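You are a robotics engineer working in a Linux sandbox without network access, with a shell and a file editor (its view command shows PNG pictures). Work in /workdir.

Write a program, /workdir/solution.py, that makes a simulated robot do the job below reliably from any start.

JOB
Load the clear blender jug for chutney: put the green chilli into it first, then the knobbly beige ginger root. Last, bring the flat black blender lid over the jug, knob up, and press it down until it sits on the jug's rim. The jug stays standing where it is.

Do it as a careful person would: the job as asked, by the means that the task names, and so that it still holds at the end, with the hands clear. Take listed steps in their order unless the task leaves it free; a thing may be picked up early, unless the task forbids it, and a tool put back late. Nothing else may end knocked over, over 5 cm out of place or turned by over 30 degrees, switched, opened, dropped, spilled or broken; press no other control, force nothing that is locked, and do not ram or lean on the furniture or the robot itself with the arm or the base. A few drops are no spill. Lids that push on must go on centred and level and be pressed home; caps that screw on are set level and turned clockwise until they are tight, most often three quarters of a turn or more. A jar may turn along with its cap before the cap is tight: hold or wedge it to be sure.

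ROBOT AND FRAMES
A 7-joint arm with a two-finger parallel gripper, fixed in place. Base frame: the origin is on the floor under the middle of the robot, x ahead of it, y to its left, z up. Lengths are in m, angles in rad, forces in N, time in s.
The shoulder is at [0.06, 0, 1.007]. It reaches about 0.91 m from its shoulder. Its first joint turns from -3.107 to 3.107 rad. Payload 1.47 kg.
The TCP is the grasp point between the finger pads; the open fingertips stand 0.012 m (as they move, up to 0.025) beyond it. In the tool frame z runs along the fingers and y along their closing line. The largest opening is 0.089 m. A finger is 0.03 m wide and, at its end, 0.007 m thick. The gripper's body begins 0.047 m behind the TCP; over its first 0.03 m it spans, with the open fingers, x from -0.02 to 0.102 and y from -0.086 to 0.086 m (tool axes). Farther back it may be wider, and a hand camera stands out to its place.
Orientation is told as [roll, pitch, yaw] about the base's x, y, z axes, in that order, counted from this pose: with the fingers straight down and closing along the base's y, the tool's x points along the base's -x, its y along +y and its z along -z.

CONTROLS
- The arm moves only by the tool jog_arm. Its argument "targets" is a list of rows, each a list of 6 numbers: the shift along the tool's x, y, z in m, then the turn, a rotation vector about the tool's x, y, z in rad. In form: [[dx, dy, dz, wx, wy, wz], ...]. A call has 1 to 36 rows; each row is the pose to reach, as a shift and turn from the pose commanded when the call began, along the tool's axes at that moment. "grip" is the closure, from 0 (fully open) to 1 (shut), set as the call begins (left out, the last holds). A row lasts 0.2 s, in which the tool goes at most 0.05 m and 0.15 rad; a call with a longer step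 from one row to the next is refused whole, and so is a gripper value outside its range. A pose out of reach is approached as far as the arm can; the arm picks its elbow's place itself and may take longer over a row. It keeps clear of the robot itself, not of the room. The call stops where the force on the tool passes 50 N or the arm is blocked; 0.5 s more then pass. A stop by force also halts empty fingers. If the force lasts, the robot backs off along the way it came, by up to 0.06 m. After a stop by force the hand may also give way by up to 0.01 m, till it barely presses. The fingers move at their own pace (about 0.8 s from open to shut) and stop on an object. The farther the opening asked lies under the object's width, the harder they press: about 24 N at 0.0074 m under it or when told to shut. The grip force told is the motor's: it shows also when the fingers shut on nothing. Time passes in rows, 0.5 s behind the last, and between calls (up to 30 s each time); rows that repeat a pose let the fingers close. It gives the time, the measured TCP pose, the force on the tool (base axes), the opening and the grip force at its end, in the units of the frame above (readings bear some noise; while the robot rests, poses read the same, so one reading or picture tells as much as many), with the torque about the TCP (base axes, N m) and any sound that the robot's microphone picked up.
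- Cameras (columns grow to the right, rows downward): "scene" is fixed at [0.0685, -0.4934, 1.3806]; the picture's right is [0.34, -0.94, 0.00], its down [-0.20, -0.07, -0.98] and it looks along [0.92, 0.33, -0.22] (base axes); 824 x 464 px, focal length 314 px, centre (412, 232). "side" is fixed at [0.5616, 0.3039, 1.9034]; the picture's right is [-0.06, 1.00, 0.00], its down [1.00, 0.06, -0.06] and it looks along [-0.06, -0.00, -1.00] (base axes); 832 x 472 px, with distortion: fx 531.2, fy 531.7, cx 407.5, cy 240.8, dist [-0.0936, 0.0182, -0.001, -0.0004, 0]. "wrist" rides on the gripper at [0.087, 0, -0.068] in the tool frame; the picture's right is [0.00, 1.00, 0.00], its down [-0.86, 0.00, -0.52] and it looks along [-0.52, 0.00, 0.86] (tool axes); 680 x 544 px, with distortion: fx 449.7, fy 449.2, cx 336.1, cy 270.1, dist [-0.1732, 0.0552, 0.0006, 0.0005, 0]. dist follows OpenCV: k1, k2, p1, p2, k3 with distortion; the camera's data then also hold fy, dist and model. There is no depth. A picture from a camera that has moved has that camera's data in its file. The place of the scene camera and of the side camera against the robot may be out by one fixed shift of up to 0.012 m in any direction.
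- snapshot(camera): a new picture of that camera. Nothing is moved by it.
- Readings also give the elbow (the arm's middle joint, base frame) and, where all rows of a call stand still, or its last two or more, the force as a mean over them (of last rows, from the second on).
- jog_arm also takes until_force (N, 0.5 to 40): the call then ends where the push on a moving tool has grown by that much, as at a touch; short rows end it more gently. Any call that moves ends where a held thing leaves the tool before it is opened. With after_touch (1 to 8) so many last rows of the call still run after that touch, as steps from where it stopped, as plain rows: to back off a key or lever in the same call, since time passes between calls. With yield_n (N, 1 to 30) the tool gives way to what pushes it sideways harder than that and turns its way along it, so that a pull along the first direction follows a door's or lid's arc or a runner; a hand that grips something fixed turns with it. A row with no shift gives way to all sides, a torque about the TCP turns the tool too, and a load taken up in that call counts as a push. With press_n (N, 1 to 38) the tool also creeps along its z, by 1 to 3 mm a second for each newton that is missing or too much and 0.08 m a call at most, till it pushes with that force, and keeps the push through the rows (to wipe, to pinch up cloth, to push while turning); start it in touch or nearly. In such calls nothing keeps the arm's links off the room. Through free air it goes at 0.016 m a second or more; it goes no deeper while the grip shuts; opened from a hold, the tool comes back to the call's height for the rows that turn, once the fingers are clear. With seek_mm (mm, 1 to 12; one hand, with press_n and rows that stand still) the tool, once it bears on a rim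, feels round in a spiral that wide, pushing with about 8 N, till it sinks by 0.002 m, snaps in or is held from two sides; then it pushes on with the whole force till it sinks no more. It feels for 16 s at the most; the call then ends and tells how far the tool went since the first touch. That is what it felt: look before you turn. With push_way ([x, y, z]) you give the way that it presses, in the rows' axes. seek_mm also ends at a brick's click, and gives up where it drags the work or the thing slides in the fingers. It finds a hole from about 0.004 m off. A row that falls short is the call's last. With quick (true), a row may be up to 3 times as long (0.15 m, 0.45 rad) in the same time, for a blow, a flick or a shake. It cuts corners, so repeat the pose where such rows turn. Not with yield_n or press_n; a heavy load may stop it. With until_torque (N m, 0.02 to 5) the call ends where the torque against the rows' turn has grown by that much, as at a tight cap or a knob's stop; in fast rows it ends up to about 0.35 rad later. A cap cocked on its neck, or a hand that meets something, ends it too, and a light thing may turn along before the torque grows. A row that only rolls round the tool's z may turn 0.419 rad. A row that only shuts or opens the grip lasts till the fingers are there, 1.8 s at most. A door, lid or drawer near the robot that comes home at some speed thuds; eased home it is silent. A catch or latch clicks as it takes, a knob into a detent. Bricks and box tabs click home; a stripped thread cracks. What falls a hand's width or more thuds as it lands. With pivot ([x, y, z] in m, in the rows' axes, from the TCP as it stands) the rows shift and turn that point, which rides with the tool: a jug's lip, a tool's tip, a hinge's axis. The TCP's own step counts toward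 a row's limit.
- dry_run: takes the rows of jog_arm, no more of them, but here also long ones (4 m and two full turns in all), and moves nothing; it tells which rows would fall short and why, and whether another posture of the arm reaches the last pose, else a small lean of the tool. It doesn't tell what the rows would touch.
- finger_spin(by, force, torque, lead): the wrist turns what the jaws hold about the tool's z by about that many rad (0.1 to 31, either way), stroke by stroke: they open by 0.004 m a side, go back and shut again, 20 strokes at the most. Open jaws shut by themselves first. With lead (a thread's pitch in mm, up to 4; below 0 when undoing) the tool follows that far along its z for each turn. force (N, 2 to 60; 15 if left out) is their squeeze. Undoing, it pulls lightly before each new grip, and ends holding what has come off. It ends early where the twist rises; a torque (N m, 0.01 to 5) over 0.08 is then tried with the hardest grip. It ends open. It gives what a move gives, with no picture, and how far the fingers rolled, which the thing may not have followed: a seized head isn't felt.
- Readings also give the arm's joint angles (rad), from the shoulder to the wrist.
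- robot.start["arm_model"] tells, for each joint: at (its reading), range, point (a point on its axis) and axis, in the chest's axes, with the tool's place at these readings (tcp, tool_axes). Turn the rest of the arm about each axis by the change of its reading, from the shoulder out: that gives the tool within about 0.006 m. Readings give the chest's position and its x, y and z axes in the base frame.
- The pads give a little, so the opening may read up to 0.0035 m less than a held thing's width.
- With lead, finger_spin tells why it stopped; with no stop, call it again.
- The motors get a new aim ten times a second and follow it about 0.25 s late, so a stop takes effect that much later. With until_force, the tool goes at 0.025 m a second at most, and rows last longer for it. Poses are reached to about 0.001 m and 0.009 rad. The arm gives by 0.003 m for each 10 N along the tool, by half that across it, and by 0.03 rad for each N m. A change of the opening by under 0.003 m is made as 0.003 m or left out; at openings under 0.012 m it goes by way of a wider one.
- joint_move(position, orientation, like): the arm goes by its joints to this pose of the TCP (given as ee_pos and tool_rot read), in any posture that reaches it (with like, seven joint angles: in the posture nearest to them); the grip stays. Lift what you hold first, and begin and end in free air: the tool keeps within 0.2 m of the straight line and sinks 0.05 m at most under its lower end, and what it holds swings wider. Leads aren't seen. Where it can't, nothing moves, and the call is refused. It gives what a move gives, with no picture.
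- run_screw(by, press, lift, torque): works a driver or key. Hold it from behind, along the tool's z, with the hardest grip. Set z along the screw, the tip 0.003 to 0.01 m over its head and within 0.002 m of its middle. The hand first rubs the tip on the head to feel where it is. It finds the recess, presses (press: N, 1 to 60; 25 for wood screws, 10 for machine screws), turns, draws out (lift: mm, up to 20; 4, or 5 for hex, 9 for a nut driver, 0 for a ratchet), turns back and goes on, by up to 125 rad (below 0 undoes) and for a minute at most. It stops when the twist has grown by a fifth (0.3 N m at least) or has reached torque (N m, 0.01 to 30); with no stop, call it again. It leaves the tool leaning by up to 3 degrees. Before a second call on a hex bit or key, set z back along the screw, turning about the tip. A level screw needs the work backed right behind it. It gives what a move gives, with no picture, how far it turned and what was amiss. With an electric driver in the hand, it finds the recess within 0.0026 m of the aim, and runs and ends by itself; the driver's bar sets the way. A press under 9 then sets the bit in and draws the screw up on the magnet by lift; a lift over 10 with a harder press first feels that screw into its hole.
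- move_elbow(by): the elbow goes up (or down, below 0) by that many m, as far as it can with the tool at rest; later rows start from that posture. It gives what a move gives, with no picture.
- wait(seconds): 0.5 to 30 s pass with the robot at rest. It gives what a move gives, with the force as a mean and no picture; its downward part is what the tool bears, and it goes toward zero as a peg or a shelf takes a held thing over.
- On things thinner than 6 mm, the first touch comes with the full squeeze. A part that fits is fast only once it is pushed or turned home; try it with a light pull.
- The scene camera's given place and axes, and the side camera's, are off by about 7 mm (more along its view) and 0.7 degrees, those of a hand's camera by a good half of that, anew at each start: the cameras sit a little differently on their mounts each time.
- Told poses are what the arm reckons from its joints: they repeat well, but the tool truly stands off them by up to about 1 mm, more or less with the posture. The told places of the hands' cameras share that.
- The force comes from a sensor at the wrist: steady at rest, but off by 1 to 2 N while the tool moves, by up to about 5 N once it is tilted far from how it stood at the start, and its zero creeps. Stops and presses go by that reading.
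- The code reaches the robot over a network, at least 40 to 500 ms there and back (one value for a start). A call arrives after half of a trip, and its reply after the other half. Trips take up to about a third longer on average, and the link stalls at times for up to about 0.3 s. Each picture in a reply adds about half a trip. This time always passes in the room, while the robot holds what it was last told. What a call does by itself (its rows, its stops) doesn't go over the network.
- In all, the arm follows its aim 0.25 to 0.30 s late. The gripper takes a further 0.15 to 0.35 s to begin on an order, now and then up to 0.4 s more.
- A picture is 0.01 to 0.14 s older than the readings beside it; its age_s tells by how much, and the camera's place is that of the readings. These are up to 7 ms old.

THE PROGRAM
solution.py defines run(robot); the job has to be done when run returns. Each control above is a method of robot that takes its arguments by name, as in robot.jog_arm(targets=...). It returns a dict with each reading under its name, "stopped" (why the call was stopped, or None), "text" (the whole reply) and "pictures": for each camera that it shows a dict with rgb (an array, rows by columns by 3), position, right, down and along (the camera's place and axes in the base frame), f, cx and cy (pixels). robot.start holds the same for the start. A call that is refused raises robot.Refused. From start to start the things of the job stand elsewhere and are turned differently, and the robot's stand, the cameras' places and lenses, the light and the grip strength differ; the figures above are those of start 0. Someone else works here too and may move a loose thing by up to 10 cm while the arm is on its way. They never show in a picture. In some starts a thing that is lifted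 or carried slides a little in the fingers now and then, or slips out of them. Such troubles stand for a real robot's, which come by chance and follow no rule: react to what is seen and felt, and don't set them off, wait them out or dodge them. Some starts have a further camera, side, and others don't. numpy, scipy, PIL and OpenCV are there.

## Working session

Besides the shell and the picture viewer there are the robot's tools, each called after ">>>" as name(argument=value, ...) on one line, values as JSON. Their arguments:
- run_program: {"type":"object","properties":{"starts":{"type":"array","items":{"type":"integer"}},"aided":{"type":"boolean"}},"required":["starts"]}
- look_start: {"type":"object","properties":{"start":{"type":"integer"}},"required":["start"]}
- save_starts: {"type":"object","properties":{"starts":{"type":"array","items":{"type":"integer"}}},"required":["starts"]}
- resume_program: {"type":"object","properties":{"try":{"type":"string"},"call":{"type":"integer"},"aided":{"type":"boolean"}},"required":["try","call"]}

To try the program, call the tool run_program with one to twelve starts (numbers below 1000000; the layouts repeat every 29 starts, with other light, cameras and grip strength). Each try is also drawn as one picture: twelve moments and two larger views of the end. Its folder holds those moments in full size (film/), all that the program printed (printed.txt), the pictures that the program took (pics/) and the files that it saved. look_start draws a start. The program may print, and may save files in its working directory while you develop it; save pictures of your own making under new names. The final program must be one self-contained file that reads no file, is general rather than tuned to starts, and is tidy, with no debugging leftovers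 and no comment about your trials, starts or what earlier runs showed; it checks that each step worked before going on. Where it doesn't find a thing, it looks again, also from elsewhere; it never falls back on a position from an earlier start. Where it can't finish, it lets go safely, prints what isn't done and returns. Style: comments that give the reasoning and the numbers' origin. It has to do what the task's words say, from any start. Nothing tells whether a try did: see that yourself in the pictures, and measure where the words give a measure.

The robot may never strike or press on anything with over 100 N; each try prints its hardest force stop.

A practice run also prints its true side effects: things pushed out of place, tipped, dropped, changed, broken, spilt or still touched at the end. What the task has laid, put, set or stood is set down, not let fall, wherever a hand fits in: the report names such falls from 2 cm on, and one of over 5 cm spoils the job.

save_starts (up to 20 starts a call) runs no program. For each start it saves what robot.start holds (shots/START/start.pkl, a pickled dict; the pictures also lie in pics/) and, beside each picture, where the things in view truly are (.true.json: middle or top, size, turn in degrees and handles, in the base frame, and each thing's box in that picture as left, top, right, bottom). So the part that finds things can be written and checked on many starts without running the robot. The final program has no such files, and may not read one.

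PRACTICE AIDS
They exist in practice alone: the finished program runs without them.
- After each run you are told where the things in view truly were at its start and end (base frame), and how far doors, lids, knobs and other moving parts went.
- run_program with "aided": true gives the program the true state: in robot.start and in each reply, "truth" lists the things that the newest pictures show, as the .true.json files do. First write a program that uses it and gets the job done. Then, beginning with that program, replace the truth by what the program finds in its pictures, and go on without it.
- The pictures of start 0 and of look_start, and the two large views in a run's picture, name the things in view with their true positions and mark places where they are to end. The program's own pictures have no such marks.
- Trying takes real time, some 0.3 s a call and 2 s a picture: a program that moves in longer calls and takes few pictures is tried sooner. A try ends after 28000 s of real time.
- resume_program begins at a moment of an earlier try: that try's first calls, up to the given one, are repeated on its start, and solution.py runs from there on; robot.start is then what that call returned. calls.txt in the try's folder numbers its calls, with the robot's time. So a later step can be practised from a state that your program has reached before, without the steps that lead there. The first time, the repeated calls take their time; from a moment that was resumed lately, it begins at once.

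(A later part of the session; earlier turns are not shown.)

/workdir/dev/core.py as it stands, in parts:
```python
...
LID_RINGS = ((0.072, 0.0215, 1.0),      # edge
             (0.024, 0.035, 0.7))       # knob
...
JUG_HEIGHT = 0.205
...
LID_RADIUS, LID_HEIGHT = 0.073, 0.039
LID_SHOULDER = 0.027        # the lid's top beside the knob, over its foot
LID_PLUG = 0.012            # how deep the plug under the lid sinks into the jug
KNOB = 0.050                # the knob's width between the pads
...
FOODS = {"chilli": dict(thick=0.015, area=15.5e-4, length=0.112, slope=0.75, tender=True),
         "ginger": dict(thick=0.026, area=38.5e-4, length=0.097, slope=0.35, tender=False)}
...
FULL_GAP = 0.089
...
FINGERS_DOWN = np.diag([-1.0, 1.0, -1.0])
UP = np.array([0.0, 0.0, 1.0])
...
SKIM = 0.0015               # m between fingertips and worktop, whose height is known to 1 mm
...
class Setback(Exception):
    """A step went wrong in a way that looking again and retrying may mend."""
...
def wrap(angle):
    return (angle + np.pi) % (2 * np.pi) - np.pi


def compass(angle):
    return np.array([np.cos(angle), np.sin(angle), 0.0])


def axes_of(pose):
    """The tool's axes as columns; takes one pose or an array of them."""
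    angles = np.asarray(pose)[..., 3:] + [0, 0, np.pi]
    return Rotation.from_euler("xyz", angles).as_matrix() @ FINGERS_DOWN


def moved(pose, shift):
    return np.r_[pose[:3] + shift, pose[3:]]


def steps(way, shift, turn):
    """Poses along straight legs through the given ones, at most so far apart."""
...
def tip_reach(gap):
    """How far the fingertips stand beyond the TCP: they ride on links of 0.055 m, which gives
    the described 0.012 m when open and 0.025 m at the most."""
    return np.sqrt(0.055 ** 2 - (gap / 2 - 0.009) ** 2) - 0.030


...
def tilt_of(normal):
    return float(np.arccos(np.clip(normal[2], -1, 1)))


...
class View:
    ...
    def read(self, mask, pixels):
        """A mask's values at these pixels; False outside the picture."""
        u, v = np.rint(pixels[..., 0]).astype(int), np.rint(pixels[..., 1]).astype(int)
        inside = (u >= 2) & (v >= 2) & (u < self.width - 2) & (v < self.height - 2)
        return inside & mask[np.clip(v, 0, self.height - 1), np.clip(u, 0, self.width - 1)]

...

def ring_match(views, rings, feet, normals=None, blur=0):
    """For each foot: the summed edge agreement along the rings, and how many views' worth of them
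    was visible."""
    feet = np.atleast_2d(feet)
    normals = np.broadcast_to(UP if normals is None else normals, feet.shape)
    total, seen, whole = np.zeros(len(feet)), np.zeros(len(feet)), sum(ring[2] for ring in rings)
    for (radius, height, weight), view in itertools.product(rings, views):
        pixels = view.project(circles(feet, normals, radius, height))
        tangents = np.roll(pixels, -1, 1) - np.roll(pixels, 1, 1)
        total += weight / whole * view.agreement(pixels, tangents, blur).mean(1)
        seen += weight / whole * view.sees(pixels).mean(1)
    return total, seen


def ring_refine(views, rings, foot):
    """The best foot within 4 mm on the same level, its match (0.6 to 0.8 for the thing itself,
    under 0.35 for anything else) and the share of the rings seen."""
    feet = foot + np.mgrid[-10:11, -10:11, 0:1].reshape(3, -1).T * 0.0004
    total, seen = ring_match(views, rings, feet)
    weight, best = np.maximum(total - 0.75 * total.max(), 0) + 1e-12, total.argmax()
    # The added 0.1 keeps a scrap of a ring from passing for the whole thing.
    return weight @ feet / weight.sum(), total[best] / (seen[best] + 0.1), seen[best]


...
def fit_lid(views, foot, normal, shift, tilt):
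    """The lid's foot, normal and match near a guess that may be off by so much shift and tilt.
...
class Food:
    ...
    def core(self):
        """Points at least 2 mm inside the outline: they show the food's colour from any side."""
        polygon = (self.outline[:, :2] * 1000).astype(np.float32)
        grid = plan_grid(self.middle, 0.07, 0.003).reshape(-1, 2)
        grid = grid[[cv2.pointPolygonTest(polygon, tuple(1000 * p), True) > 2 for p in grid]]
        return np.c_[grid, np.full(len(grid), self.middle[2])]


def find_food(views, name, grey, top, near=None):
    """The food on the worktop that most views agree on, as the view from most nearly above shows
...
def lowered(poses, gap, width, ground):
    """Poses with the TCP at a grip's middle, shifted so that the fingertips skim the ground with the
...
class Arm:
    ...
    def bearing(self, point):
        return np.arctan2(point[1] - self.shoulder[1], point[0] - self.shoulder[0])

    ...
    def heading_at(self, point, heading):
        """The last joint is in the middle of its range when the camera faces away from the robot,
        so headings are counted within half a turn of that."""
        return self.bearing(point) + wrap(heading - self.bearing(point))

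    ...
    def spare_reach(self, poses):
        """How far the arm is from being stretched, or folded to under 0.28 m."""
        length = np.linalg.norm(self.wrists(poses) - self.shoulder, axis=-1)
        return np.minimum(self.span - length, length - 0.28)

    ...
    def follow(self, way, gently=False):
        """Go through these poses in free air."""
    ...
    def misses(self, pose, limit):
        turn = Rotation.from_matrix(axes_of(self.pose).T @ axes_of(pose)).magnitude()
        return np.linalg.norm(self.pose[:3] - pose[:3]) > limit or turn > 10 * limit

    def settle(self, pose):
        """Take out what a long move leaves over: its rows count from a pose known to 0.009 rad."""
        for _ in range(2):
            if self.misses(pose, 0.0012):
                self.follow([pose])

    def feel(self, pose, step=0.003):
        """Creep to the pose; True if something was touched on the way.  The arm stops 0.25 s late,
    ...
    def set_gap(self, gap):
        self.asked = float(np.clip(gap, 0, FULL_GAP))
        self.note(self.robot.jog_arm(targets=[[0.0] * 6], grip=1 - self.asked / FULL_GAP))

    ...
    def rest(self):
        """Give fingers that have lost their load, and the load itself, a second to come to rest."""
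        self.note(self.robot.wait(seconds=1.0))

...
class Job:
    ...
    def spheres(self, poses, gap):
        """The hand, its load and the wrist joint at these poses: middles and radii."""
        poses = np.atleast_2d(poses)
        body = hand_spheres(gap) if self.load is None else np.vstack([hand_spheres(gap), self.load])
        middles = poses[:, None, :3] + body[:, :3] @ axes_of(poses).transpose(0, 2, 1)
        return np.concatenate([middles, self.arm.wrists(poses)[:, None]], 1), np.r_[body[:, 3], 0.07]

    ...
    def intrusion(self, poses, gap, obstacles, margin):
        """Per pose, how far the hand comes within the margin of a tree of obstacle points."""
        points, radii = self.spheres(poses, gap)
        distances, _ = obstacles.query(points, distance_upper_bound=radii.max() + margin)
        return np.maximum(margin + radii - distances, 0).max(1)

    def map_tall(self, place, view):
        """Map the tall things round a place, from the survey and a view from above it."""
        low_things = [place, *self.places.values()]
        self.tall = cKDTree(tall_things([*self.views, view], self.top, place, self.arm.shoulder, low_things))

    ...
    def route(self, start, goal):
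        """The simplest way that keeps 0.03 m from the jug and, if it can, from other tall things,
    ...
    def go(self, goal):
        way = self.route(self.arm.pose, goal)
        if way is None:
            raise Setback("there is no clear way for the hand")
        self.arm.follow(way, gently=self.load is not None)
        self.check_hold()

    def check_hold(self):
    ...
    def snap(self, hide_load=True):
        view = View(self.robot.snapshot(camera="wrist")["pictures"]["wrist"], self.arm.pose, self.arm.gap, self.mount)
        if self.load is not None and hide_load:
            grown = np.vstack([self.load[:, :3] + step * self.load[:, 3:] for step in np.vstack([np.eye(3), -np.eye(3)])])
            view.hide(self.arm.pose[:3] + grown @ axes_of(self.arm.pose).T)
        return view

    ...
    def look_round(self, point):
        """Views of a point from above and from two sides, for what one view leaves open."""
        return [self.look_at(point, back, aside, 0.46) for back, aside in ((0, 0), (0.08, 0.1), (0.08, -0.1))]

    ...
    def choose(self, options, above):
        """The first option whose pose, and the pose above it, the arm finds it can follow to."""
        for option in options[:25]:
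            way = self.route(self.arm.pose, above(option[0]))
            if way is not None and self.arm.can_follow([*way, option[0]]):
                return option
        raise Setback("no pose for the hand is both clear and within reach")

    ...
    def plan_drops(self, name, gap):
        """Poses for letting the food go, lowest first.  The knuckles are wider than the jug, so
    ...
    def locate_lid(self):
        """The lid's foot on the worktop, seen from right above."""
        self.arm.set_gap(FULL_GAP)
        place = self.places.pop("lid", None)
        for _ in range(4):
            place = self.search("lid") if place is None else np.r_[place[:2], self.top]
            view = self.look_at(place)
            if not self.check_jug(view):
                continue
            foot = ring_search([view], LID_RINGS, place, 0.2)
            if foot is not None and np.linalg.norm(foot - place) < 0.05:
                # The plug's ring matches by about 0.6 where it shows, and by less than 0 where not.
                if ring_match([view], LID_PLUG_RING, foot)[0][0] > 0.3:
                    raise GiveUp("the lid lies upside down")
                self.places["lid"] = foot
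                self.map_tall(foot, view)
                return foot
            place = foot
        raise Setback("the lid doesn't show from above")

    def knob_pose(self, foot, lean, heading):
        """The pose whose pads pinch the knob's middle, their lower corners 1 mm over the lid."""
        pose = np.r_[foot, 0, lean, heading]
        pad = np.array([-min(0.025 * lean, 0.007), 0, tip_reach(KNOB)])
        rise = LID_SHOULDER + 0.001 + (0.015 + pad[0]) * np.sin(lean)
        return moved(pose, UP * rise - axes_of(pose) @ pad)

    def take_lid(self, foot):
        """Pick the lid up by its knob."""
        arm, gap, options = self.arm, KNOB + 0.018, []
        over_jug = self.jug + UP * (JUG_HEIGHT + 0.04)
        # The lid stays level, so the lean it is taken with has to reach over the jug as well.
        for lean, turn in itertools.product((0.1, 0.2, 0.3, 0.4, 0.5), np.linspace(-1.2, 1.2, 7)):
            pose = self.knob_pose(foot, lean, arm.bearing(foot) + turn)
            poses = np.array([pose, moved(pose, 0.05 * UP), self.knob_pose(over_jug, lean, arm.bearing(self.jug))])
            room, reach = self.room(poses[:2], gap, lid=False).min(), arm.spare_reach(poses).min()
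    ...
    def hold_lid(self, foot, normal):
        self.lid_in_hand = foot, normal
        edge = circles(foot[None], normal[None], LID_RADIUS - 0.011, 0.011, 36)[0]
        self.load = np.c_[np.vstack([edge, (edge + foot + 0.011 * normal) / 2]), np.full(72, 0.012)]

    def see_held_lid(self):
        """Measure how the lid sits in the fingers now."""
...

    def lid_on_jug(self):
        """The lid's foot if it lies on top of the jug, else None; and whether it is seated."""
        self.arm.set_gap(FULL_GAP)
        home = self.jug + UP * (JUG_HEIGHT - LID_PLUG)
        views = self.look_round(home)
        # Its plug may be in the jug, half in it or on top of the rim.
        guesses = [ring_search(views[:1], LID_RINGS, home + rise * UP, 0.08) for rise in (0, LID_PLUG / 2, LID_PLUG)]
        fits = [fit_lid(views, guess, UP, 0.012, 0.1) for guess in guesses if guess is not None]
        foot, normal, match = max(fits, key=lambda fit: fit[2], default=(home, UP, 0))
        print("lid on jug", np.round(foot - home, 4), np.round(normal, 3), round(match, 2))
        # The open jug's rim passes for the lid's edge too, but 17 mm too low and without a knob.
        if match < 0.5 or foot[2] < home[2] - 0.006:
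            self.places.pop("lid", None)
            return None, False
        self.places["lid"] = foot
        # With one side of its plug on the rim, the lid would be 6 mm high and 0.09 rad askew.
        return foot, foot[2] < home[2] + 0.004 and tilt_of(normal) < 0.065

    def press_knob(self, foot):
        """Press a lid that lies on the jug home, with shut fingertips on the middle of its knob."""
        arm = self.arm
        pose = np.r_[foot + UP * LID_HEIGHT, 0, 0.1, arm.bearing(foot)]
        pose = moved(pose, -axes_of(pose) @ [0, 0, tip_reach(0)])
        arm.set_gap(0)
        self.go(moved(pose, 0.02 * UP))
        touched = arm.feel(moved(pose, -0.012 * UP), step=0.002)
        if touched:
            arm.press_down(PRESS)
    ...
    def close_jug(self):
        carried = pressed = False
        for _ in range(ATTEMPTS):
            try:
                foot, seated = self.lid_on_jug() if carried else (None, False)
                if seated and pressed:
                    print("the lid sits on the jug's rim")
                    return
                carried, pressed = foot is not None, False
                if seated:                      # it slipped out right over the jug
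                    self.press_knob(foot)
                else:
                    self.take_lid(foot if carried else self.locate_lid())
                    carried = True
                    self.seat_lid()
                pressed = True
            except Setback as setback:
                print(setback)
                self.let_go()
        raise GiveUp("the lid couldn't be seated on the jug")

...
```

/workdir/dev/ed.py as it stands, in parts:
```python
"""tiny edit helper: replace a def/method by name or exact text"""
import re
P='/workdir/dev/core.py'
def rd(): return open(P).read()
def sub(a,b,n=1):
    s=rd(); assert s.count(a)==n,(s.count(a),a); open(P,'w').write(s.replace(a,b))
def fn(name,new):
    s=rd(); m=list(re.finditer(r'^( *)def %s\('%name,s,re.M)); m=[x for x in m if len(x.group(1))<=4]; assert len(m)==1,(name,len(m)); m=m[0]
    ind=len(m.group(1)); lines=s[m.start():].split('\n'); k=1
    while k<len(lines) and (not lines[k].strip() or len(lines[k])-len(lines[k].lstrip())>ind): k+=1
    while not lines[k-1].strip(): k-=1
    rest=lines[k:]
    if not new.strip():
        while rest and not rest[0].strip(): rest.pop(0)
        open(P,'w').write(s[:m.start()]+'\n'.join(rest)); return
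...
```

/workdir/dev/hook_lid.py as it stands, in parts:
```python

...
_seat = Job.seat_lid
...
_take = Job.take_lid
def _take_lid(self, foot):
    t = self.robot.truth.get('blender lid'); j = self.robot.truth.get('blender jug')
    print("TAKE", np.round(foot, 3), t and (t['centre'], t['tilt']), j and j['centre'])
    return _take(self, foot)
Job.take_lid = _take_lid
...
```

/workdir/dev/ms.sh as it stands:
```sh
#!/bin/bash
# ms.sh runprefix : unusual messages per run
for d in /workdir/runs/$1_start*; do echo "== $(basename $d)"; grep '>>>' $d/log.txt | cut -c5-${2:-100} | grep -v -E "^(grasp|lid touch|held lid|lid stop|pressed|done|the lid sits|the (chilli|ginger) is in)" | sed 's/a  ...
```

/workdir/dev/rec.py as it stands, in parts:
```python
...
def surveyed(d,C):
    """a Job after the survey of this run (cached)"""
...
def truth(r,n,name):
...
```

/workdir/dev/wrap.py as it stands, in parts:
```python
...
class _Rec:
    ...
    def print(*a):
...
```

```bash
cd /workdir/dev && python3 - <<'E'
from ed import *
sub('''def moved(pose, shift):''','''def tipped(pose, pivot, normal):
    """The pose turned about the pivot by the least turn that takes the vertical to the normal."""
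    axis = np.cross(UP, normal)
    turn = Rotation.from_rotvec(axis * tilt_of(normal) / (np.linalg.norm(axis) + 1e-12)).as_matrix()
    roll, lean, yaw = Rotation.from_matrix(turn @ axes_of(pose) @ FINGERS_DOWN).as_euler("xyz")
    return np.r_[pivot + turn @ (pose[:3] - pivot), roll, lean, pose[5] + wrap(yaw - np.pi - pose[5])]


def moved(pose, shift):''')
sub("LID_SHOULDER = 0.027 ","LID_SHOULDER = 0.0245")
fn('knob_pose','''
    def knob_pose(self, foot, normal, lean, heading):
        """The pose whose pads pinch the knob's middle, their lower corners skimming the lid."""
        pose = np.r_[foot, 0, lean, heading]
        pad = np.array([-min(0.025 * lean, 0.007), 0, tip_reach(KNOB)])
        rise = LID_SHOULDER + SKIM + (0.015 + pad[0]) * np.sin(lean)
        return tipped(moved(pose, UP * rise - axes_of(pose) @ pad), foot, normal)
''')
fn('take_lid','''
    def take_lid(self, foot, normal):
        """Pick the lid up by its knob."""
        arm, gap, options = self.arm, KNOB + 0.018, []
        over_jug = self.jug + UP * (JUG_HEIGHT + 0.04)

        def above(pose):
            return moved(pose, 0.05 * normal)

        # The lid is carried level, so the lean it is taken with has to reach over the jug as well.
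        for lean, turn in itertools.product((0.1, 0.2, 0.3, 0.4, 0.5), np.linspace(-1.2, 1.2, 7)):
            pose = self.knob_pose(foot, normal, lean, arm.bearing(foot) + turn)
            poses = np.array([pose, above(pose), self.knob_pose(over_jug, UP, lean, arm.bearing(self.jug))])
            room, reach = self.room(poses[:2], gap, lid=False).min(), arm.spare_reach(poses).min()
            if room > 0.004 and reach > 0.006:
                cost = 3 * lean + 0.3 * abs(turn) + max(0.025 - room, 0) / 0.006 + max(0.03 - reach, 0) / 0.02
                options.append((cost + self.intrusion(pose, gap, self.tall, 0.01)[0] / 0.005, pose))
        pose, = self.choose([option[1:] for option in sorted(options, key=lambda option: option[0])], above)
        arm.set_gap(gap)
        self.go(above(pose))
        seen, match, _ = ring_refine([self.snap()], LID_RINGS, foot, normal)
        if match < 0.35:
            raise Setback("the lid isn't where it was")
        pose = moved(pose, seen - foot)
        arm.follow([moved(pose, 0.018 * normal)])
        arm.settle(moved(pose, 0.018 * normal))
        arm.feel(pose, step=0.002)
        print("lid touch", arm.reply["stopped"], np.round(arm.pose - pose, 4))
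        if arm.misses(pose, 0.003):
            arm.follow([above(pose)])
            raise Setback("the fingers didn't come down beside the lid's knob")
        arm.set_gap(0)
        self.taken_at = arm.pose, gap
        # The pads give by up to 3.5 mm.
        if abs(arm.gap - KNOB) > 0.007:
            arm.set_gap(gap)
            arm.follow([above(pose)])
            raise Setback("the fingers didn't close on the lid's knob")
        del self.places["lid"]
        self.hold_lid((seen - arm.pose[:3]) @ axes_of(arm.pose), normal @ axes_of(arm.pose))
        self.see_held_lid()
        arm.follow([moved(arm.pose, 0.05 * UP)], gently=True)
        self.check_hold()
''')
sub('''def ring_refine(views, rings, foot):''','''def ring_refine(views, rings, foot, normal=UP):''')
sub('''    total, seen = ring_match(views, rings, feet)
    weight''','''    total, seen = ring_match(views, rings, feet, normal)
    weight''')
sub('''def ring_match(views, rings, feet, normals=None, blur=0):''','''def ring_match(views, rings, feet, normals=UP, blur=0):''')
sub("np.broadcast_to(UP if normals is None else normals, feet.shape)","np.broadcast_to(normals, feet.shape)")
fn('lid_on_jug','''
    def lid_on_jug(self):
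        """The lid's foot and normal if it lies on top of the jug, else None."""
        self.arm.set_gap(FULL_GAP)
        home = self.jug + UP * (JUG_HEIGHT - LID_PLUG)
        views = self.look_round(home)
        # It may be seated, lie flat on the rim, or tip toward the jug's middle with its plug half in.
        rises, tilts = np.array([(0, 0), (0.013, 0), (0.008, 0.1), (0.009, 0.2), (0.011, 0.3)]).T[..., None, None]
        shifts = np.mgrid[-16:17, -16:17, 0:1].reshape(3, -1).T * 0.004
        inward = -shifts / (np.linalg.norm(shifts, axis=1, keepdims=True) + 1e-9)
        feet = (home + shifts + rises * UP).reshape(-1, 3)
        normals = (np.cos(tilts) * UP + np.sin(tilts) * inward).reshape(-1, 3)
        total, seen = ring_match(views, LID_RINGS, feet, normals, blur=2)
        best = np.argmax(total / (seen + 0.1))
        foot, normal, match = fit_lid(views, feet[best], normals[best], 0.012, 0.1)
        print("lid on jug", np.round(foot - home, 4), np.round(normal, 3), round(match, 2))
        # The open jug's rim passes for the lid's edge too, but 17 mm too low and without a knob.
        if match < 0.5 or foot[2] < home[2] - 0.006:
            self.places.pop("lid", None)
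            return None
        self.places["lid"] = foot
        return foot, normal

    def is_seated(self, foot, normal):
        """With one side of its plug on the rim, the lid lies 8 mm high and 0.1 rad askew or more."""
        return foot[2] < self.top + JUG_HEIGHT - LID_PLUG + 0.004 and tilt_of(normal) < 0.065
''')
sub('''                foot, seated = self.lid_on_jug() if carried else (None, False)
''','''                lid = self.lid_on_jug() if carried else None
                seated = lid is not None and self.is_seated(*lid)
''')
sub("carried, pressed = foot is not None, False","carried, pressed = lid is not None, False")
sub("self.press_knob(foot)\n                else:\n                    self.take_lid(foot if carried else self.locate_lid())","self.press_knob(lid[0])\n                else:\n                    self.take_lid(*(lid or self.locate_lid()))")
sub('''                self.map_tall(foot, view)
                return foot''','''                self.map_tall(foot, view)
                return foot, UP''')
s=open('hook_lid.py').read()
s=s.replace("def _take_lid(self, foot):","def _take_lid(self, foot, normal):").replace("_take(self, foot)","_take(self, foot, normal)")
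open('hook_lid.py','w').write(s)
E
cd ..; cat dev/core.py dev/hook_lid.py dev/wrap.py > solution.py
```

```text
(no output)
```

>>> run_program(starts=[1,2,4], aided=true)

```text
start 1: the program ran to its end; ended at 211 s after 125 calls; force stops 0; side effects: none; picture: runs/022_start1/film.png
truly, at the start (base frame, m): chilli middle [0.471, 0.412, 0.81], turned 110.0 degrees; blender jug middle [0.626, 0.308, 0.903], turned -45.0 degrees; ginger root middle [0.209, 0.479, 0.814], turned -54.0 degrees; blender lid middle [0.74, 0.07, 0.819], turned 136.0 degrees
truly, at the end (base frame, m): chilli middle [0.471, 0.412, 0.81], turned 110.0 degrees; blender jug middle [0.626, 0.308, 0.903], turned -45.0 degrees; ginger root middle [0.209, 0.479, 0.814], turned -54.0 degrees; blender lid middle [0.605, 0.324, 1.012], turned 103.0 degrees; tongs middle [0.806, 0.276, 0.815], turned -42.0 degrees; oil spoon middle [0.788, 0.364, 0.807], turned 127.0 degrees; right burner knob middle [0.645, 0.54, 0.881], turned to 0.2 degrees (shut 0.0, open 170.0)
truly, parts that move: right burner knob turns from 0 (shut) to 170 (open) degrees: 0 at the start, 0 to 0.2 on the way, 0.2 at the end; middle burner knob turns from 0 (shut) to 170 (open) degrees: 0 at the start, 0 to 0 on the way, 0 at the end; top right drawers drawer slides from 0 (shut) to 475 (open) mm: 0 at the start, 0 to 0 on the way, 0 at the end; right pot cupboard door turns from 0 (shut) to 108 (open) degrees: 0 at the start, 0 to 0 on the way, 0 at the end
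done: the chilli and the ginger are in the jug and its lid is on

start 2: the program ran to its end; ended at 260 s after 166 calls; force stops 0; side effects: none; picture: runs/022_start2/film.png
truly, at the start (base frame, m): chilli middle [0.565, 0.204, 0.81], turned -151.0 degrees; blender jug middle [0.563, 0.395, 0.903], turned -47.0 degrees; ginger root middle [0.3, 0.508, 0.814], turned -71.0 degrees; blender lid middle [0.713, 0.141, 0.819], turned -160.0 degrees
truly, at the end (base frame, m): chilli middle [0.565, 0.204, 0.81], turned -151.0 degrees; blender jug middle [0.563, 0.395, 0.903], turned -47.0 degrees; ginger root middle [0.3, 0.508, 0.814], turned -71.0 degrees; blender lid middle [0.545, 0.412, 1.012], turned -171.0 degrees; tongs middle [0.806, 0.346, 0.815], turned -42.0 degrees; right burner knob middle [0.645, 0.611, 0.881], turned to 0.0 degrees (shut 0.0, open 170.0)
truly, parts that move: right burner knob turns from 0 (shut) to 170 (open) degrees: 0 at the start, 0 to 0 on the way, 0 at the end; top right drawers drawer slides from 0 (shut) to 475 (open) mm: 0 at the start, 0 to 0 on the way, 0 at the end; right pot cupboard door turns from 0 (shut) to 108 (open) degrees: 0 at the start, 0 to 0 on the way, 0 at the end; second right drawers drawer slides from 0 (shut) to 475 (open) mm: 0 at the start, 0 to 0 on the way, 0 at the end; middle burner knob turns from 0 (shut) to 170 (open) degrees: 0 at the start, 0 to 0 on the way, 0 at the end
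done: the chilli and the ginger are in the jug and its lid is on

start 4: the program ran to its end; ended at 263 s after 163 calls; force stops 0; side effects: none; picture: runs/022_start4/film.png
truly, at the start (base frame, m): chilli middle [0.416, 0.2, 0.81], turned 146.0 degrees; blender jug middle [0.555, 0.308, 0.903], turned -45.0 degrees; ginger root middle [0.29, 0.393, 0.814], turned 119.0 degrees; blender lid middle [0.679, 0.021, 0.819], turned 111.0 degrees
truly, at the end (base frame, m): chilli middle [0.416, 0.2, 0.81], turned 146.0 degrees; blender jug middle [0.555, 0.308, 0.903], turned -45.0 degrees; ginger root middle [0.29, 0.393, 0.814], turned 119.0 degrees; blender lid middle [0.536, 0.326, 1.012], turned 132.0 degrees; tongs middle [0.735, 0.276, 0.815], turned -42.0 degrees; oil spoon middle [0.718, 0.364, 0.807], turned 127.0 degrees; right burner knob middle [0.574, 0.54, 0.881], turned to 0.0 degrees (shut 0.0, open 170.0)
truly, parts that move: right burner knob turns from 0 (shut) to 170 (open) degrees: 0 at the start, 0 to 0 on the way, 0 at the end; middle burner knob turns from 0 (shut) to 170 (open) degrees: 0 at the start, 0 to 0 on the way, 0 at the end; top right drawers drawer slides from 0 (shut) to 475 (open) mm: 0 at the start, 0 to 0 on the way, 0 at the end; second right drawers drawer slides from 0 (shut) to 475 (open) mm: 0 at the start, 0 to 0 on the way, 0 at the end; kitchen scale tare button slides from 0 (shut) to 2 (open) mm: -0 at the start, -0 to -0 on the way, -0 at the end
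done: the chilli and the ginger are in the jug and its lid is on
```

```bash
cd /workdir && dev/ms.sh 022 120 26 | grep -v "test drop"; grep -h "lid touch" runs/022*/log.txt | cut -c15-100 | head -8
```

```text
== 022_start1
TAKE [0.74  0.069 0.801] ([0.74, 0.07, 0.819], 0) [0.626, 0.308, 0.903]
the lid isn't where it was
TAKE [0.707 0.152 0.801] ([0.706, 0.153, 0.819], 0) [0.626, 0.308, 0.903]
DROP at [-0.002 -0.018  0.216] 0.018
lid on jug [-0.0012 -0.0179  0.0095] [0.05  0.255 0.966] 0.76
TAKE [0.607 0.307 1.003] ([0.606, 0.312, 1.021], 17) [0.626, 0.308, 0.903]
DROP at [-0.015  0.052  0.231] 0.054
lid on jug [ 0.      0.0003 -0.0165] [-0.163 -0.048  0.985] 0.46
looking for the lid
TAKE [0.587 0.481 0.801] ([0.586, 0.481, 0.819], 0) [0.626, 0.308, 0.903]
DROP at [ 0.016 -0.001  0.244] 0.016
lid on jug [-0.0007 -0.0004 -0.0003] [ 0.013 -0.014  1.   ] 0.73
lid on jug [-0.0013 -0.0007 -0.0002] [ 0.003 -0.017  1.   ] 0.72
== 022_start2
TAKE [0.713 0.141 0.801] ([0.713, 0.141, 0.819], 0) [0.563, 0.395, 0.903]
row 6: the held thing left the tool
lid on jug [-0.0001  0.     -0.0161] [-0.082 -0.152  0.985] 0.45
looking for the lid
TAKE [0.711 0.145 0.801] ([0.711, 0.146, 0.819], 0) [0.563, 0.395, 0.903]
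DROP at [0.022 0.014 0.213] 0.026
lid on jug [0.0157 0.0085 0.0097] [-0.267 -0.15   0.952] 0.82
TAKE [0.562 0.421 1.003] ([0.557, 0.42, 1.021], 17) [0.563, 0.395, 0.903]
DROP at [-0.053  0.007  0.217] 0.053
lid on jug [-0.0549  0.0074  0.0124] [-0.036 -0.02   0.999] 0.8
TAKE [0.491 0.42  1.006] ([0.49, 0.42, 1.025], 0) [0.563, 0.395, 0.903]
DROP at [-0.027 -0.008  0.221] 0.028
lid on jug [-0.0161 -0.0058  0.01  ] [0.199 0.084 0.976] 0.78
TAKE [0.53  0.407 1.004] ([0.533, 0.408, 1.02], 13) [0.563, 0.395, 0.903]
DROP at [ 0.014 -0.022  0.221] 0.026
lid on jug [ 0.0135 -0.0183  0.0136] [-0.185  0.248  0.951] 0.76
TAKE [0.559 0.394 1.007] ([0.556, 0.399, 1.022], 18) [0.563, 0.395, 0.903]
lid on jug [-0.0001 -0.0005  0.0013] [ 0.022 -0.011  1.   ] 0.74
== 022_start4
TAKE [0.678 0.02  0.801] ([0.679, 0.021, 0.819], 0) [0.555, 0.308, 0.903]
the lid isn't where it was
TAKE [ 0.751 -0.019  0.801] ([0.752, -0.018, 0.819], 0) [0.555, 0.308, 0.903]
DROP at [-0.012  0.009  0.237] 0.015
lid on jug [-0.0132  0.0082  0.0105] [ 0.203 -0.122  0.972] 0.74
TAKE [0.523 0.332 1.004] ([0.527, 0.332, 1.02], 12) [0.555, 0.308, 0.903]
DROP at [ 0.003 -0.031  0.235] 0.031
lid on jug [ 0.0039 -0.0254  0.0111] [-0.021  0.306  0.952] 0.74
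TAKE [0.54  0.299 1.005] ([0.539, 0.306, 1.022], 19) [0.555, 0.308, 0.903]
DROP at [-0.037 -0.014  0.223] 0.04
lid on jug [-0.0369 -0.0142  0.0127] [-0.015 -0.028  0.999] 0.72
TAKE [0.499 0.31  1.006] ([0.499, 0.311, 1.025], 0) [0.555, 0.308, 0.903]
DROP at [-0.013 -0.014  0.231] 0.019
lid on jug [-0.0139 -0.0101  0.0096] [0.163 0.153 0.975] 0.73
TAKE [0.522 0.314 1.003] ([0.526, 0.317, 1.02], 13) [0.555, 0.308, 0.903]
DROP at [-0.003 -0.016  0.217] 0.016
lid on jug [-0.0033 -0.0164  0.0098] [0.077 0.195 0.978] 0.75
TAKE [0.533 0.308 1.004] ([0.534, 0.313, 1.02], 13) [0.555, 0.308, 0.903]
lid on jug [-0.0002  0.0005  0.0004] [ 0.01  -0.013  1.   ] 0.7
None [ 0.0007 -0.0005  0.0004 -0.002  -0.003  -0.0008]
None [ 0.0009 -0.0004  0.0002 -0.0021  0.0013 -0.0019]
None [ 0.0001 -0.0001 -0.0003  0.004   0.003   0.0014]
None [-0.0001  0.0002  0.0007  0.      0.003  -0.0027]
None [ 0.0002  0.0002  0.0004 -0.002  -0.003  -0.001 ]
None [-0.     -0.0003  0.0011 -0.0016  0.0006 -0.0005]
None [-0.0005 -0.0002  0.0006 -0.0017  0.0022  0.0017]
None [ 0.0004 -0.      0.0013  0.0053  0.0016 -0.0011]
```

```bash
cd /workdir && cat > dev/hook_food.py <<'E'

# ---- dev hook: let the foods fall at chosen places on their way
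_drop = Job.drop_food
_cnt = {}
def _drop_food(self, name):
    arm = self.arm
    _cnt[name] = _cnt.get(name, 0) + 1
    rng = np.random.default_rng(int(1e5 * abs(self.top)) + _cnt[name] + 10 * len(name))
    if _cnt[name] > 3:
        return _drop(self, name)
    gap = min(arm.gap + 0.016, FULL_GAP)
    pose, hover = self.plan_drops(name, gap)[0]
    way = self.route(arm.pose, moved(pose, UP * (hover - pose[2])))
    poses = steps([arm.pose, *way], 0.01, 0.04)
    ok = np.flatnonzero(np.linalg.norm(poses[:, :2] - self.jug[:2], axis=1) > 0.055)
    k = ok[int(rng.uniform(0.3, 1) * len(ok))]
    arm.follow([*poses[2:k:3], poses[k]], gently=True)
    arm.set_gap(FULL_GAP); arm.rest(); self.load = None
    print("DROP", name, np.round(arm.pose[:3] - self.jug, 3), round(np.linalg.norm((arm.pose[:3] - self.jug)[:2]), 3))
    raise Setback("test drop")
Job.drop_food = _drop_food
_plan = Job.plan_grasps
def _plan_grasps(self, food, tried):
    t = self.robot.truth.get('chilli' if food.name == 'chilli' else 'ginger root')
    print("PLAN", np.round(food.middle, 3), t and (t['centre'], t['tilt']), round(np.linalg.norm((food.middle - self.jug)[:2]), 3))
    return _plan(self, food, tried)
Job.plan_grasps = _plan_grasps
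Job.close_jug = lambda self: None
E
cat dev/core.py dev/hook_food.py dev/wrap.py > solution.py
```

```text
(no output)
```

>>> run_program(starts=[6,8,14,16], aided=true)

```text
start 6: the program ran to its end; ended at 202 s after 118 calls; force stops 0; side effects: chilli on the floor; chilli was dropped, not set down; picture: runs/023_start6/film.png
truly, at the start (base frame, m): chilli middle [0.423, 0.19, 0.81], turned 143.0 degrees; blender jug middle [0.577, 0.267, 0.903], turned -48.0 degrees; ginger root middle [0.454, 0.424, 0.814], turned -83.0 degrees; blender lid middle [0.652, 0.03, 0.819], turned 158.0 degrees
truly, at the end (base frame, m): chilli middle [0.389, 0.08, 0.009], turned 56.0 degrees; blender jug middle [0.577, 0.267, 0.903], turned -48.0 degrees; ginger root middle [0.454, 0.424, 0.814], turned -83.0 degrees; blender lid middle [0.652, 0.03, 0.819], turned 158.0 degrees
truly, parts that move: right burner knob turns from 0 (shut) to 170 (open) degrees: 0 at the start, 0 to 0 on the way, 0 at the end; middle burner knob turns from 0 (shut) to 170 (open) degrees: 0 at the start, 0 to 0 on the way, 0 at the end; right pot cupboard door turns from 0 (shut) to 108 (open) degrees: 0 at the start, 0 to 0 on the way, 0 at the end; left pot cupboard door turns from 0 (shut) to 108 (open) degrees: 0 at the start, 0 to 0 on the way, 0 at the end
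stopped, because the chilli is nowhere to be seen; not done: put the chilli into the jug, put the ginger into the jug, press the lid onto the jug

start 8: the program ran to its end; ended at 1167 s after 839 calls; force stops 0; side effects: none; picture: runs/023_start8/film.png
truly, at the start (base frame, m): chilli middle [0.395, 0.397, 0.81], turned -61.0 degrees; blender jug middle [0.59, 0.343, 0.903], turned -45.0 degrees; ginger root middle [0.276, 0.489, 0.814], turned -70.0 degrees; blender lid middle [0.718, 0.038, 0.819], turned 124.0 degrees
truly, at the end (base frame, m): chilli middle [0.528, 0.388, 0.807], turned -140.0 degrees; blender jug middle [0.59, 0.343, 0.903], turned -45.0 degrees; ginger root middle [0.276, 0.489, 0.814], turned -70.0 degrees; blender lid middle [0.718, 0.038, 0.819], turned 124.0 degrees; right burner knob middle [0.61, 0.575, 0.881], turned to 0.0 degrees (shut 0.0, open 170.0); oil spoon middle [0.753, 0.4, 0.807], turned 127.0 degrees; tongs middle [0.771, 0.311, 0.815], turned -42.0 degrees
truly, parts that move: right burner knob turns from 0 (shut) to 170 (open) degrees: 0 at the start, 0 to 0 on the way, 0 at the end; middle burner knob turns from 0 (shut) to 170 (open) degrees: 0 at the start, 0 to 0 on the way, 0 at the end; left pot cupboard door turns from 0 (shut) to 108 (open) degrees: 0 at the start, 0 to 0 on the way, 0 at the end
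stopped, because the chilli couldn't be put into the jug; not done: put the chilli into the jug, put the ginger into the jug, press the lid onto the jug

start 14: the program ran to its end; ended at 1320 s after 969 calls; force stops 0; side effects: ginger on the floor; picture: runs/023_start14/film.png
truly, at the start (base frame, m): chilli middle [0.544, 0.245, 0.81], turned -13.0 degrees; blender jug middle [0.467, 0.476, 0.903], turned 144.0 degrees; ginger root middle [0.169, 0.521, 0.814], turned -45.0 degrees; blender lid middle [0.67, 0.074, 0.819], turned 41.0 degrees
truly, at the end (base frame, m): chilli middle [0.49, 0.474, 0.852], turned 37.0 degrees; blender jug middle [0.467, 0.476, 0.903], turned 144.0 degrees; ginger root middle [0.021, 0.517, 0.014], turned -171.0 degrees; blender lid middle [0.67, 0.074, 0.819], turned 41.0 degrees; lid middle [0.873, 0.501, 0.94], turned -27.0 degrees; paprika jar middle [0.944, 0.386, 1.045], turned -135.0 degrees; wooden spatula middle [0.799, 0.525, 0.869], turned -133.0 degrees; cinnamon jar middle [0.94, 0.382, 0.923], turned -135.0 degrees; black pepper jar middle [1.007, 0.449, 1.045], turned -135.0 degrees; oil jar middle [0.873, 0.501, 0.874], turned -27.0 degrees; iron turner middle [0.754, 0.67, 0.968], turned -100.0 degrees; tongs middle [0.735, 0.347, 0.815], turned -42.0 degrees; lid middle [0.954, 0.512, 0.913], turned -45.0 degrees; oil spoon middle [0.718, 0.435, 0.807], turned 127.0 degrees; steel oil bowl middle [0.78, 0.546, 0.831], turned -45.0 degrees; spice rack middle [1.005, 0.45, 0.951], turned -45.0 degrees
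truly, parts that move: right burner knob turns from 0 (shut) to 170 (open) degrees: 0 at the start, 0 to 0 on the way, 0 at the end; right pot cupboard door turns from 0 (shut) to 108 (open) degrees: 0 at the start, 0 to 0 on the way, 0 at the end; spice rack drawer slides from 0 (shut) to 70 (open) mm: 0 at the start, 0 to 0 on the way, 0 at the end; left burner knob turns from 0 (shut) to 170 (open) degrees: 0 at the start, 0 to 0 on the way, 0 at the end; left pot cupboard door turns from 0 (shut) to 108 (open) degrees: 0 at the start, 0 to 0 on the way, 0 at the end
stopped, because the ginger couldn't be put into the jug; not done: put the ginger into the jug, press the lid onto the jug

start 16: the program ran to its end; ended at 456 s after 270 calls; force stops 0; side effects: none; picture: runs/023_start16/film.png
truly, at the start (base frame, m): chilli middle [0.424, 0.215, 0.81], turned 0.0 degrees; blender jug middle [0.555, 0.308, 0.903], turned -45.0 degrees; ginger root middle [0.241, 0.448, 0.814], turned -35.0 degrees; blender lid middle [0.673, 0.092, 0.819], turned -60.0 degrees
truly, at the end (base frame, m): chilli middle [0.546, 0.344, 0.851], turned -40.0 degrees; blender jug middle [0.561, 0.308, 0.903], turned -51.0 degrees; ginger root middle [0.545, 0.316, 0.85], turned 157.0 degrees; blender lid middle [0.673, 0.092, 0.819], turned -60.0 degrees; right burner knob middle [0.575, 0.54, 0.881], turned to 0.0 degrees (shut 0.0, open 170.0); tongs middle [0.735, 0.276, 0.815], turned -42.0 degrees; oil spoon middle [0.718, 0.364, 0.807], turned 127.0 degrees; iron turner middle [0.754, 0.599, 0.968], turned -100.0 degrees; wooden spatula middle [0.8, 0.454, 0.869], turned -133.0 degrees; lid middle [0.873, 0.43, 0.94], turned -27.0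 degrees
truly, parts that move: right burner knob turns from 0 (shut) to 170 (open) degrees: 0 at the start, 0 to 0 on the way, 0 at the end; middle burner knob turns from 0 (shut) to 170 (open) degrees: 0 at the start, 0 to 0 on the way, 0 at the end; right pot cupboard door turns from 0 (shut) to 108 (open) degrees: 0 at the start, 0 to 0 on the way, 0 at the end; left pot cupboard door turns from 0 (shut) to 108 (open) degrees: 0 at the start, 0 to 0 on the way, 0 at the end; left burner knob turns from 0 (shut) to 170 (open) degrees: 0 at the start, 0 to 0 on the way, 0 at the end
done: the chilli and the ginger are in the jug and its lid is on
```

```bash
cd /workdir && dev/ms.sh 023 120 30 | grep -v "test drop"
```

```text
== 023_start14
PLAN [0.544 0.246 0.808] ([0.544, 0.245, 0.81], 0) 0.225
DROP chilli [ 0.047 -0.179  0.276] 0.185
PLAN [0.618 0.281 0.808] ([0.623, 0.279, 0.807], 82) 0.225
DROP chilli [ 0.094 -0.153  0.277] 0.18
PLAN [0.545 0.344 0.808] ([0.548, 0.345, 0.807], 60) 0.133
DROP chilli [ 0.009 -0.065  0.283] 0.066
PLAN [0.169 0.518 0.813] ([0.169, 0.521, 0.814], 0) 0.321
DROP ginger [-0.258  0.049  0.264] 0.263
looking for the ginger
looking for the ginger
looking for the ginger
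the ginger doesn't show whole from above
looking for the ginger
looking for the ginger
looking for the ginger
looking for the ginger
the ginger doesn't show whole from above
looking for the ginger
looking for the ginger
looking for the ginger
looking for the ginger
the ginger doesn't show whole from above
looking for the ginger
looking for the ginger
looking for the ginger
looking for the ginger
== 023_start16
PLAN [0.426 0.215 0.808] ([0.424, 0.215, 0.81], 0) 0.156
DROP chilli [-0.076 -0.072  0.278] 0.105
PLAN [0.535 0.177 0.808] ([0.535, 0.178, 0.809], 161) 0.148
DROP chilli [-0.01  -0.081  0.278] 0.082
PLAN [0.528 0.19  0.808] ([0.527, 0.187, 0.807], 82) 0.135
DROP chilli [-0.008 -0.103  0.278] 0.103
PLAN [0.564 0.222 0.808] ([0.565, 0.223, 0.809], 136) 0.107
looking for the ginger
PLAN [0.244 0.445 0.814] ([0.241, 0.448, 0.814], 0) 0.317
DROP ginger [-0.138  0.055  0.26 ] 0.149
PLAN [0.316 0.425 0.814] ([0.318, 0.429, 0.811], 171) 0.244
DROP ginger [-0.125  0.053  0.259] 0.136
PLAN [0.469 0.36  0.814] ([0.472, 0.364, 0.828], 65) 0.077
no pose for the hand is both clear and within reach
PLAN [0.47  0.359 0.814] ([0.472, 0.364, 0.828], 65) 0.076
no pose for the hand is both clear and within reach
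PLAN [0.469 0.36  0.814] ([0.472, 0.364, 0.828], 65) 0.077
no pose for the hand is both clear and within reach
PLAN [0.47  0.36  0.814] ([0.472, 0.364, 0.828], 65) 0.076
no pose for the hand is both clear and within reach
PLAN [0.469 0.36  0.814] ([0.472, 0.364, 0.828], 65) 0.077
no pose for the hand is both clear and within reach
PLAN [0.47  0.359 0.814] ([0.472, 0.364, 0.828], 65) 0.076
no pose for the hand is both clear and within reach
PLAN [0.469 0.36  0.814] ([0.472, 0.364, 0.828], 65) 0.077
== 023_start6
PLAN [0.423 0.19  0.808] ([0.423, 0.19, 0.81], 0) 0.168
row 3: the held thing left the tool
PLAN [0.411 0.177 0.808] ([0.412, 0.177, 0.809], 135) 0.185
row 2: the held thing left the tool
PLAN [0.411 0.177 0.808] ([0.412, 0.177, 0.809], 135) 0.185
row 3: the held thing left the tool
PLAN [0.413 0.18  0.808] ([0.415, 0.18, 0.806], 60) 0.182
DROP chilli [-0.134 -0.098  0.274] 0.166
looking for the chilli
stopped, because the chilli is nowhere to be seen; not done: put the chilli into the jug, put the ginger into the ju
== 023_start8
PLAN [0.397 0.396 0.809] ([0.395, 0.397, 0.81], 0) 0.18
DROP chilli [-0.078  0.007  0.278] 0.079
PLAN [0.439 0.37  0.809] ([0.435, 0.37, 0.807], 60) 0.135
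DROP chilli [-0.077  0.     0.28 ] 0.077
looking for the chilli
looking for the chilli
looking for the chilli
the chilli doesn't show whole from above
looking for the chilli
looking for the chilli
looking for the chilli
looking for the chilli
the chilli doesn't show whole from above
looking for the chilli
looking for the chilli
looking for the chilli
looking for the chilli
the chilli doesn't show whole from above
looking for the chilli
looking for the chilli
looking for the chilli
looking for the chilli
the chilli doesn't show whole from above
looking for the chilli
looking for the chilli
looking for the chilli
looking for the chilli
the chilli doesn't show whole from above
```

```bash
cd /workdir/dev && cp core.py core_v2.py && cat > t8.py <<'E'
from rec import *
import itertools,copy,time
C=core(); r,job=surveyed('023_start16',C); arm=job.arm
def grips_on(food, turns, slides):
    grips=[]; compass=C.compass
    for turn, slide in itertools.product(turns, slides):
        along, across = compass(food.angle + turn), compass(food.angle + turn + np.pi / 2)
        x, y = (food.outline - food.middle) @ along - slide, (food.outline - food.middle) @ across
        under = abs(x) < 0.016
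        if under.sum() < 8: continue
        x, y = x[under], y[under]
        left, right = x[y > y.max() - 0.0012], x[y < y.min() + 0.0012]
        width = np.ptp(y)
        skew = max(left.min() - right.max(), right.min() - left.max(), 0) / width
        outermost = max(abs(left).min(), abs(right).min())
        if 0.010 < width < C.FULL_GAP - 0.012 and skew<0.4:
            grips.append((abs(slide)/0.02+4*skew, food.middle + slide * along + across * (y.max() + y.min()) / 2, food.angle + turn, width,slide,turn))
    return grips
job.places={}; job.handle=job.arm.bearing(job.jug)
for name in C.FOODS:
    f0=C.find_food(job.views,name,job.grey,job.top)
    for rot in np.arange(0,6.28,0.52):
        f=copy.copy(f0); out=C.compass(arm.bearing(job.jug)+1.9)
        a=rot+arm.bearing(job.jug)+1.9-f0.angle; R=C.Rotation.from_rotvec([0,0,a]).as_matrix()
        o=(f0.outline-f0.middle)@R.T
        for d in np.arange(0.14,0.03,-0.001):
            if np.linalg.norm((o+d*out)[:,:2],axis=1).min()<0.048: break
        f.middle=job.jug+d*out+[0,0,C.FOODS[name]['thick']/2]; f.outline=o+f.middle; f.angle=f0.angle+a
        best=[]
        for cost,middle,angle,width,slide,turn in grips_on(f,np.linspace(-0.4,0.4,3) if name=='chilli' else np.arange(-1.5,1.6,0.25),np.linspace(-0.06,0.06,13)):
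            gap=width+0.008
            poses=np.array([np.r_[middle,roll,lean,arm.heading_at(middle,angle+flip)] for roll,lean,flip in itertools.product((-0.2,0,0.2),np.arange(-0.6,1.21,0.3),(0,np.pi))])
            poses,bite=C.lowered(poses,gap,width,job.top)
            poses=poses[(bite>0.002)&(arm.spare_reach(poses)>0.004)]
            if not len(poses): continue
            room=job.room(poses,gap); pts,rad=job.spheres(poses,gap); low=(pts[...,2]-rad).min(1)-job.top
            for p in poses[(room>0.004)&(low>0)]: best.append((round(cost+4*p[4]**2+10*abs(p[3]),1),round(slide,3),round(turn,2),round(width,3),round(p[3],1),round(p[4],1)))
        print(name,round(rot,1),round(d,3),len(best),np.array(min(best)).tolist() if best else None)
E
python3 t8.py
```

```text
chilli 0.0 0.109 187 [0.4, 0.0, 0.0, 0.022, 0.0, -0.3]
chilli 0.5 0.09 143 [0.9, 0.01, 0.0, 0.022, 0.0, -0.3]
chilli 1.0 0.063 47 [2.9, 0.03, 0.0, 0.022, 0.0, -0.6]
chilli 1.6 0.058 7 [3.9, 0.05, -0.4, 0.018, 0.0, -0.6]
chilli 2.1 0.065 28 [2.9, -0.05, 0.0, 0.012, 0.0, -0.3]
chilli 2.6 0.085 106 [1.4, -0.02, 0.0, 0.018, 0.0, -0.3]
chilli 3.1 0.101 153 [0.4, 0.0, 0.0, 0.022, 0.0, -0.3]
chilli 3.6 0.088 123 [1.4, -0.02, 0.0, 0.018, 0.0, -0.3]
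chilli 4.2 0.068 54 [2.4, -0.02, 0.0, 0.018, 0.0, -0.6]
chilli 4.7 0.057 12 [3.9, -0.05, 0.0, 0.012, 0.0, -0.6]
chilli 5.2 0.062 23 [2.9, 0.03, 0.0, 0.022, 0.0, -0.6]
chilli 5.7 0.091 136 [0.9, 0.01, 0.0, 0.022, 0.0, -0.3]
chilli 6.2 0.109 189 [0.4, 0.0, 0.0, 0.022, 0.0, -0.3]
ginger 0.0 0.092 485 [0.9, 0.01, 0.0, 0.057, 0.0, -0.3]
ginger 0.5 0.095 562 [0.4, 0.0, 0.0, 0.074, 0.0, -0.3]
ginger 1.0 0.091 490 [0.9, 0.01, 0.0, 0.057, 0.0, -0.3]
ginger 1.6 0.075 298 [1.9, -0.03, 1.0, 0.074, 0.0, -0.3]
ginger 2.1 0.08 393 [1.9, -0.03, 0.75, 0.071, 0.0, -0.3]
ginger 2.6 0.097 686 [0.4, 0.0, 0.0, 0.074, 0.0, -0.3]
ginger 3.1 0.09 640 [1.3, -0.01, 0.5, 0.076, 0.0, -0.3]
ginger 3.6 0.084 426 [1.4, 0.0, 0.0, 0.074, 0.0, -0.6]
ginger 4.2 0.08 269 [1.6, -0.02, -1.0, 0.076, 0.0, -0.3]
ginger 4.7 0.092 367 [1.4, 0.02, 0.5, 0.058, 0.0, -0.3]
ginger 5.2 0.102 581 [0.8, 0.0, 0.5, 0.076, 0.0, -0.3]
ginger 5.7 0.101 567 [0.8, 0.0, 0.5, 0.076, 0.0, -0.3]
ginger 6.2 0.091 473 [0.9, 0.01, 0.0, 0.057, 0.0, -0.3]
```

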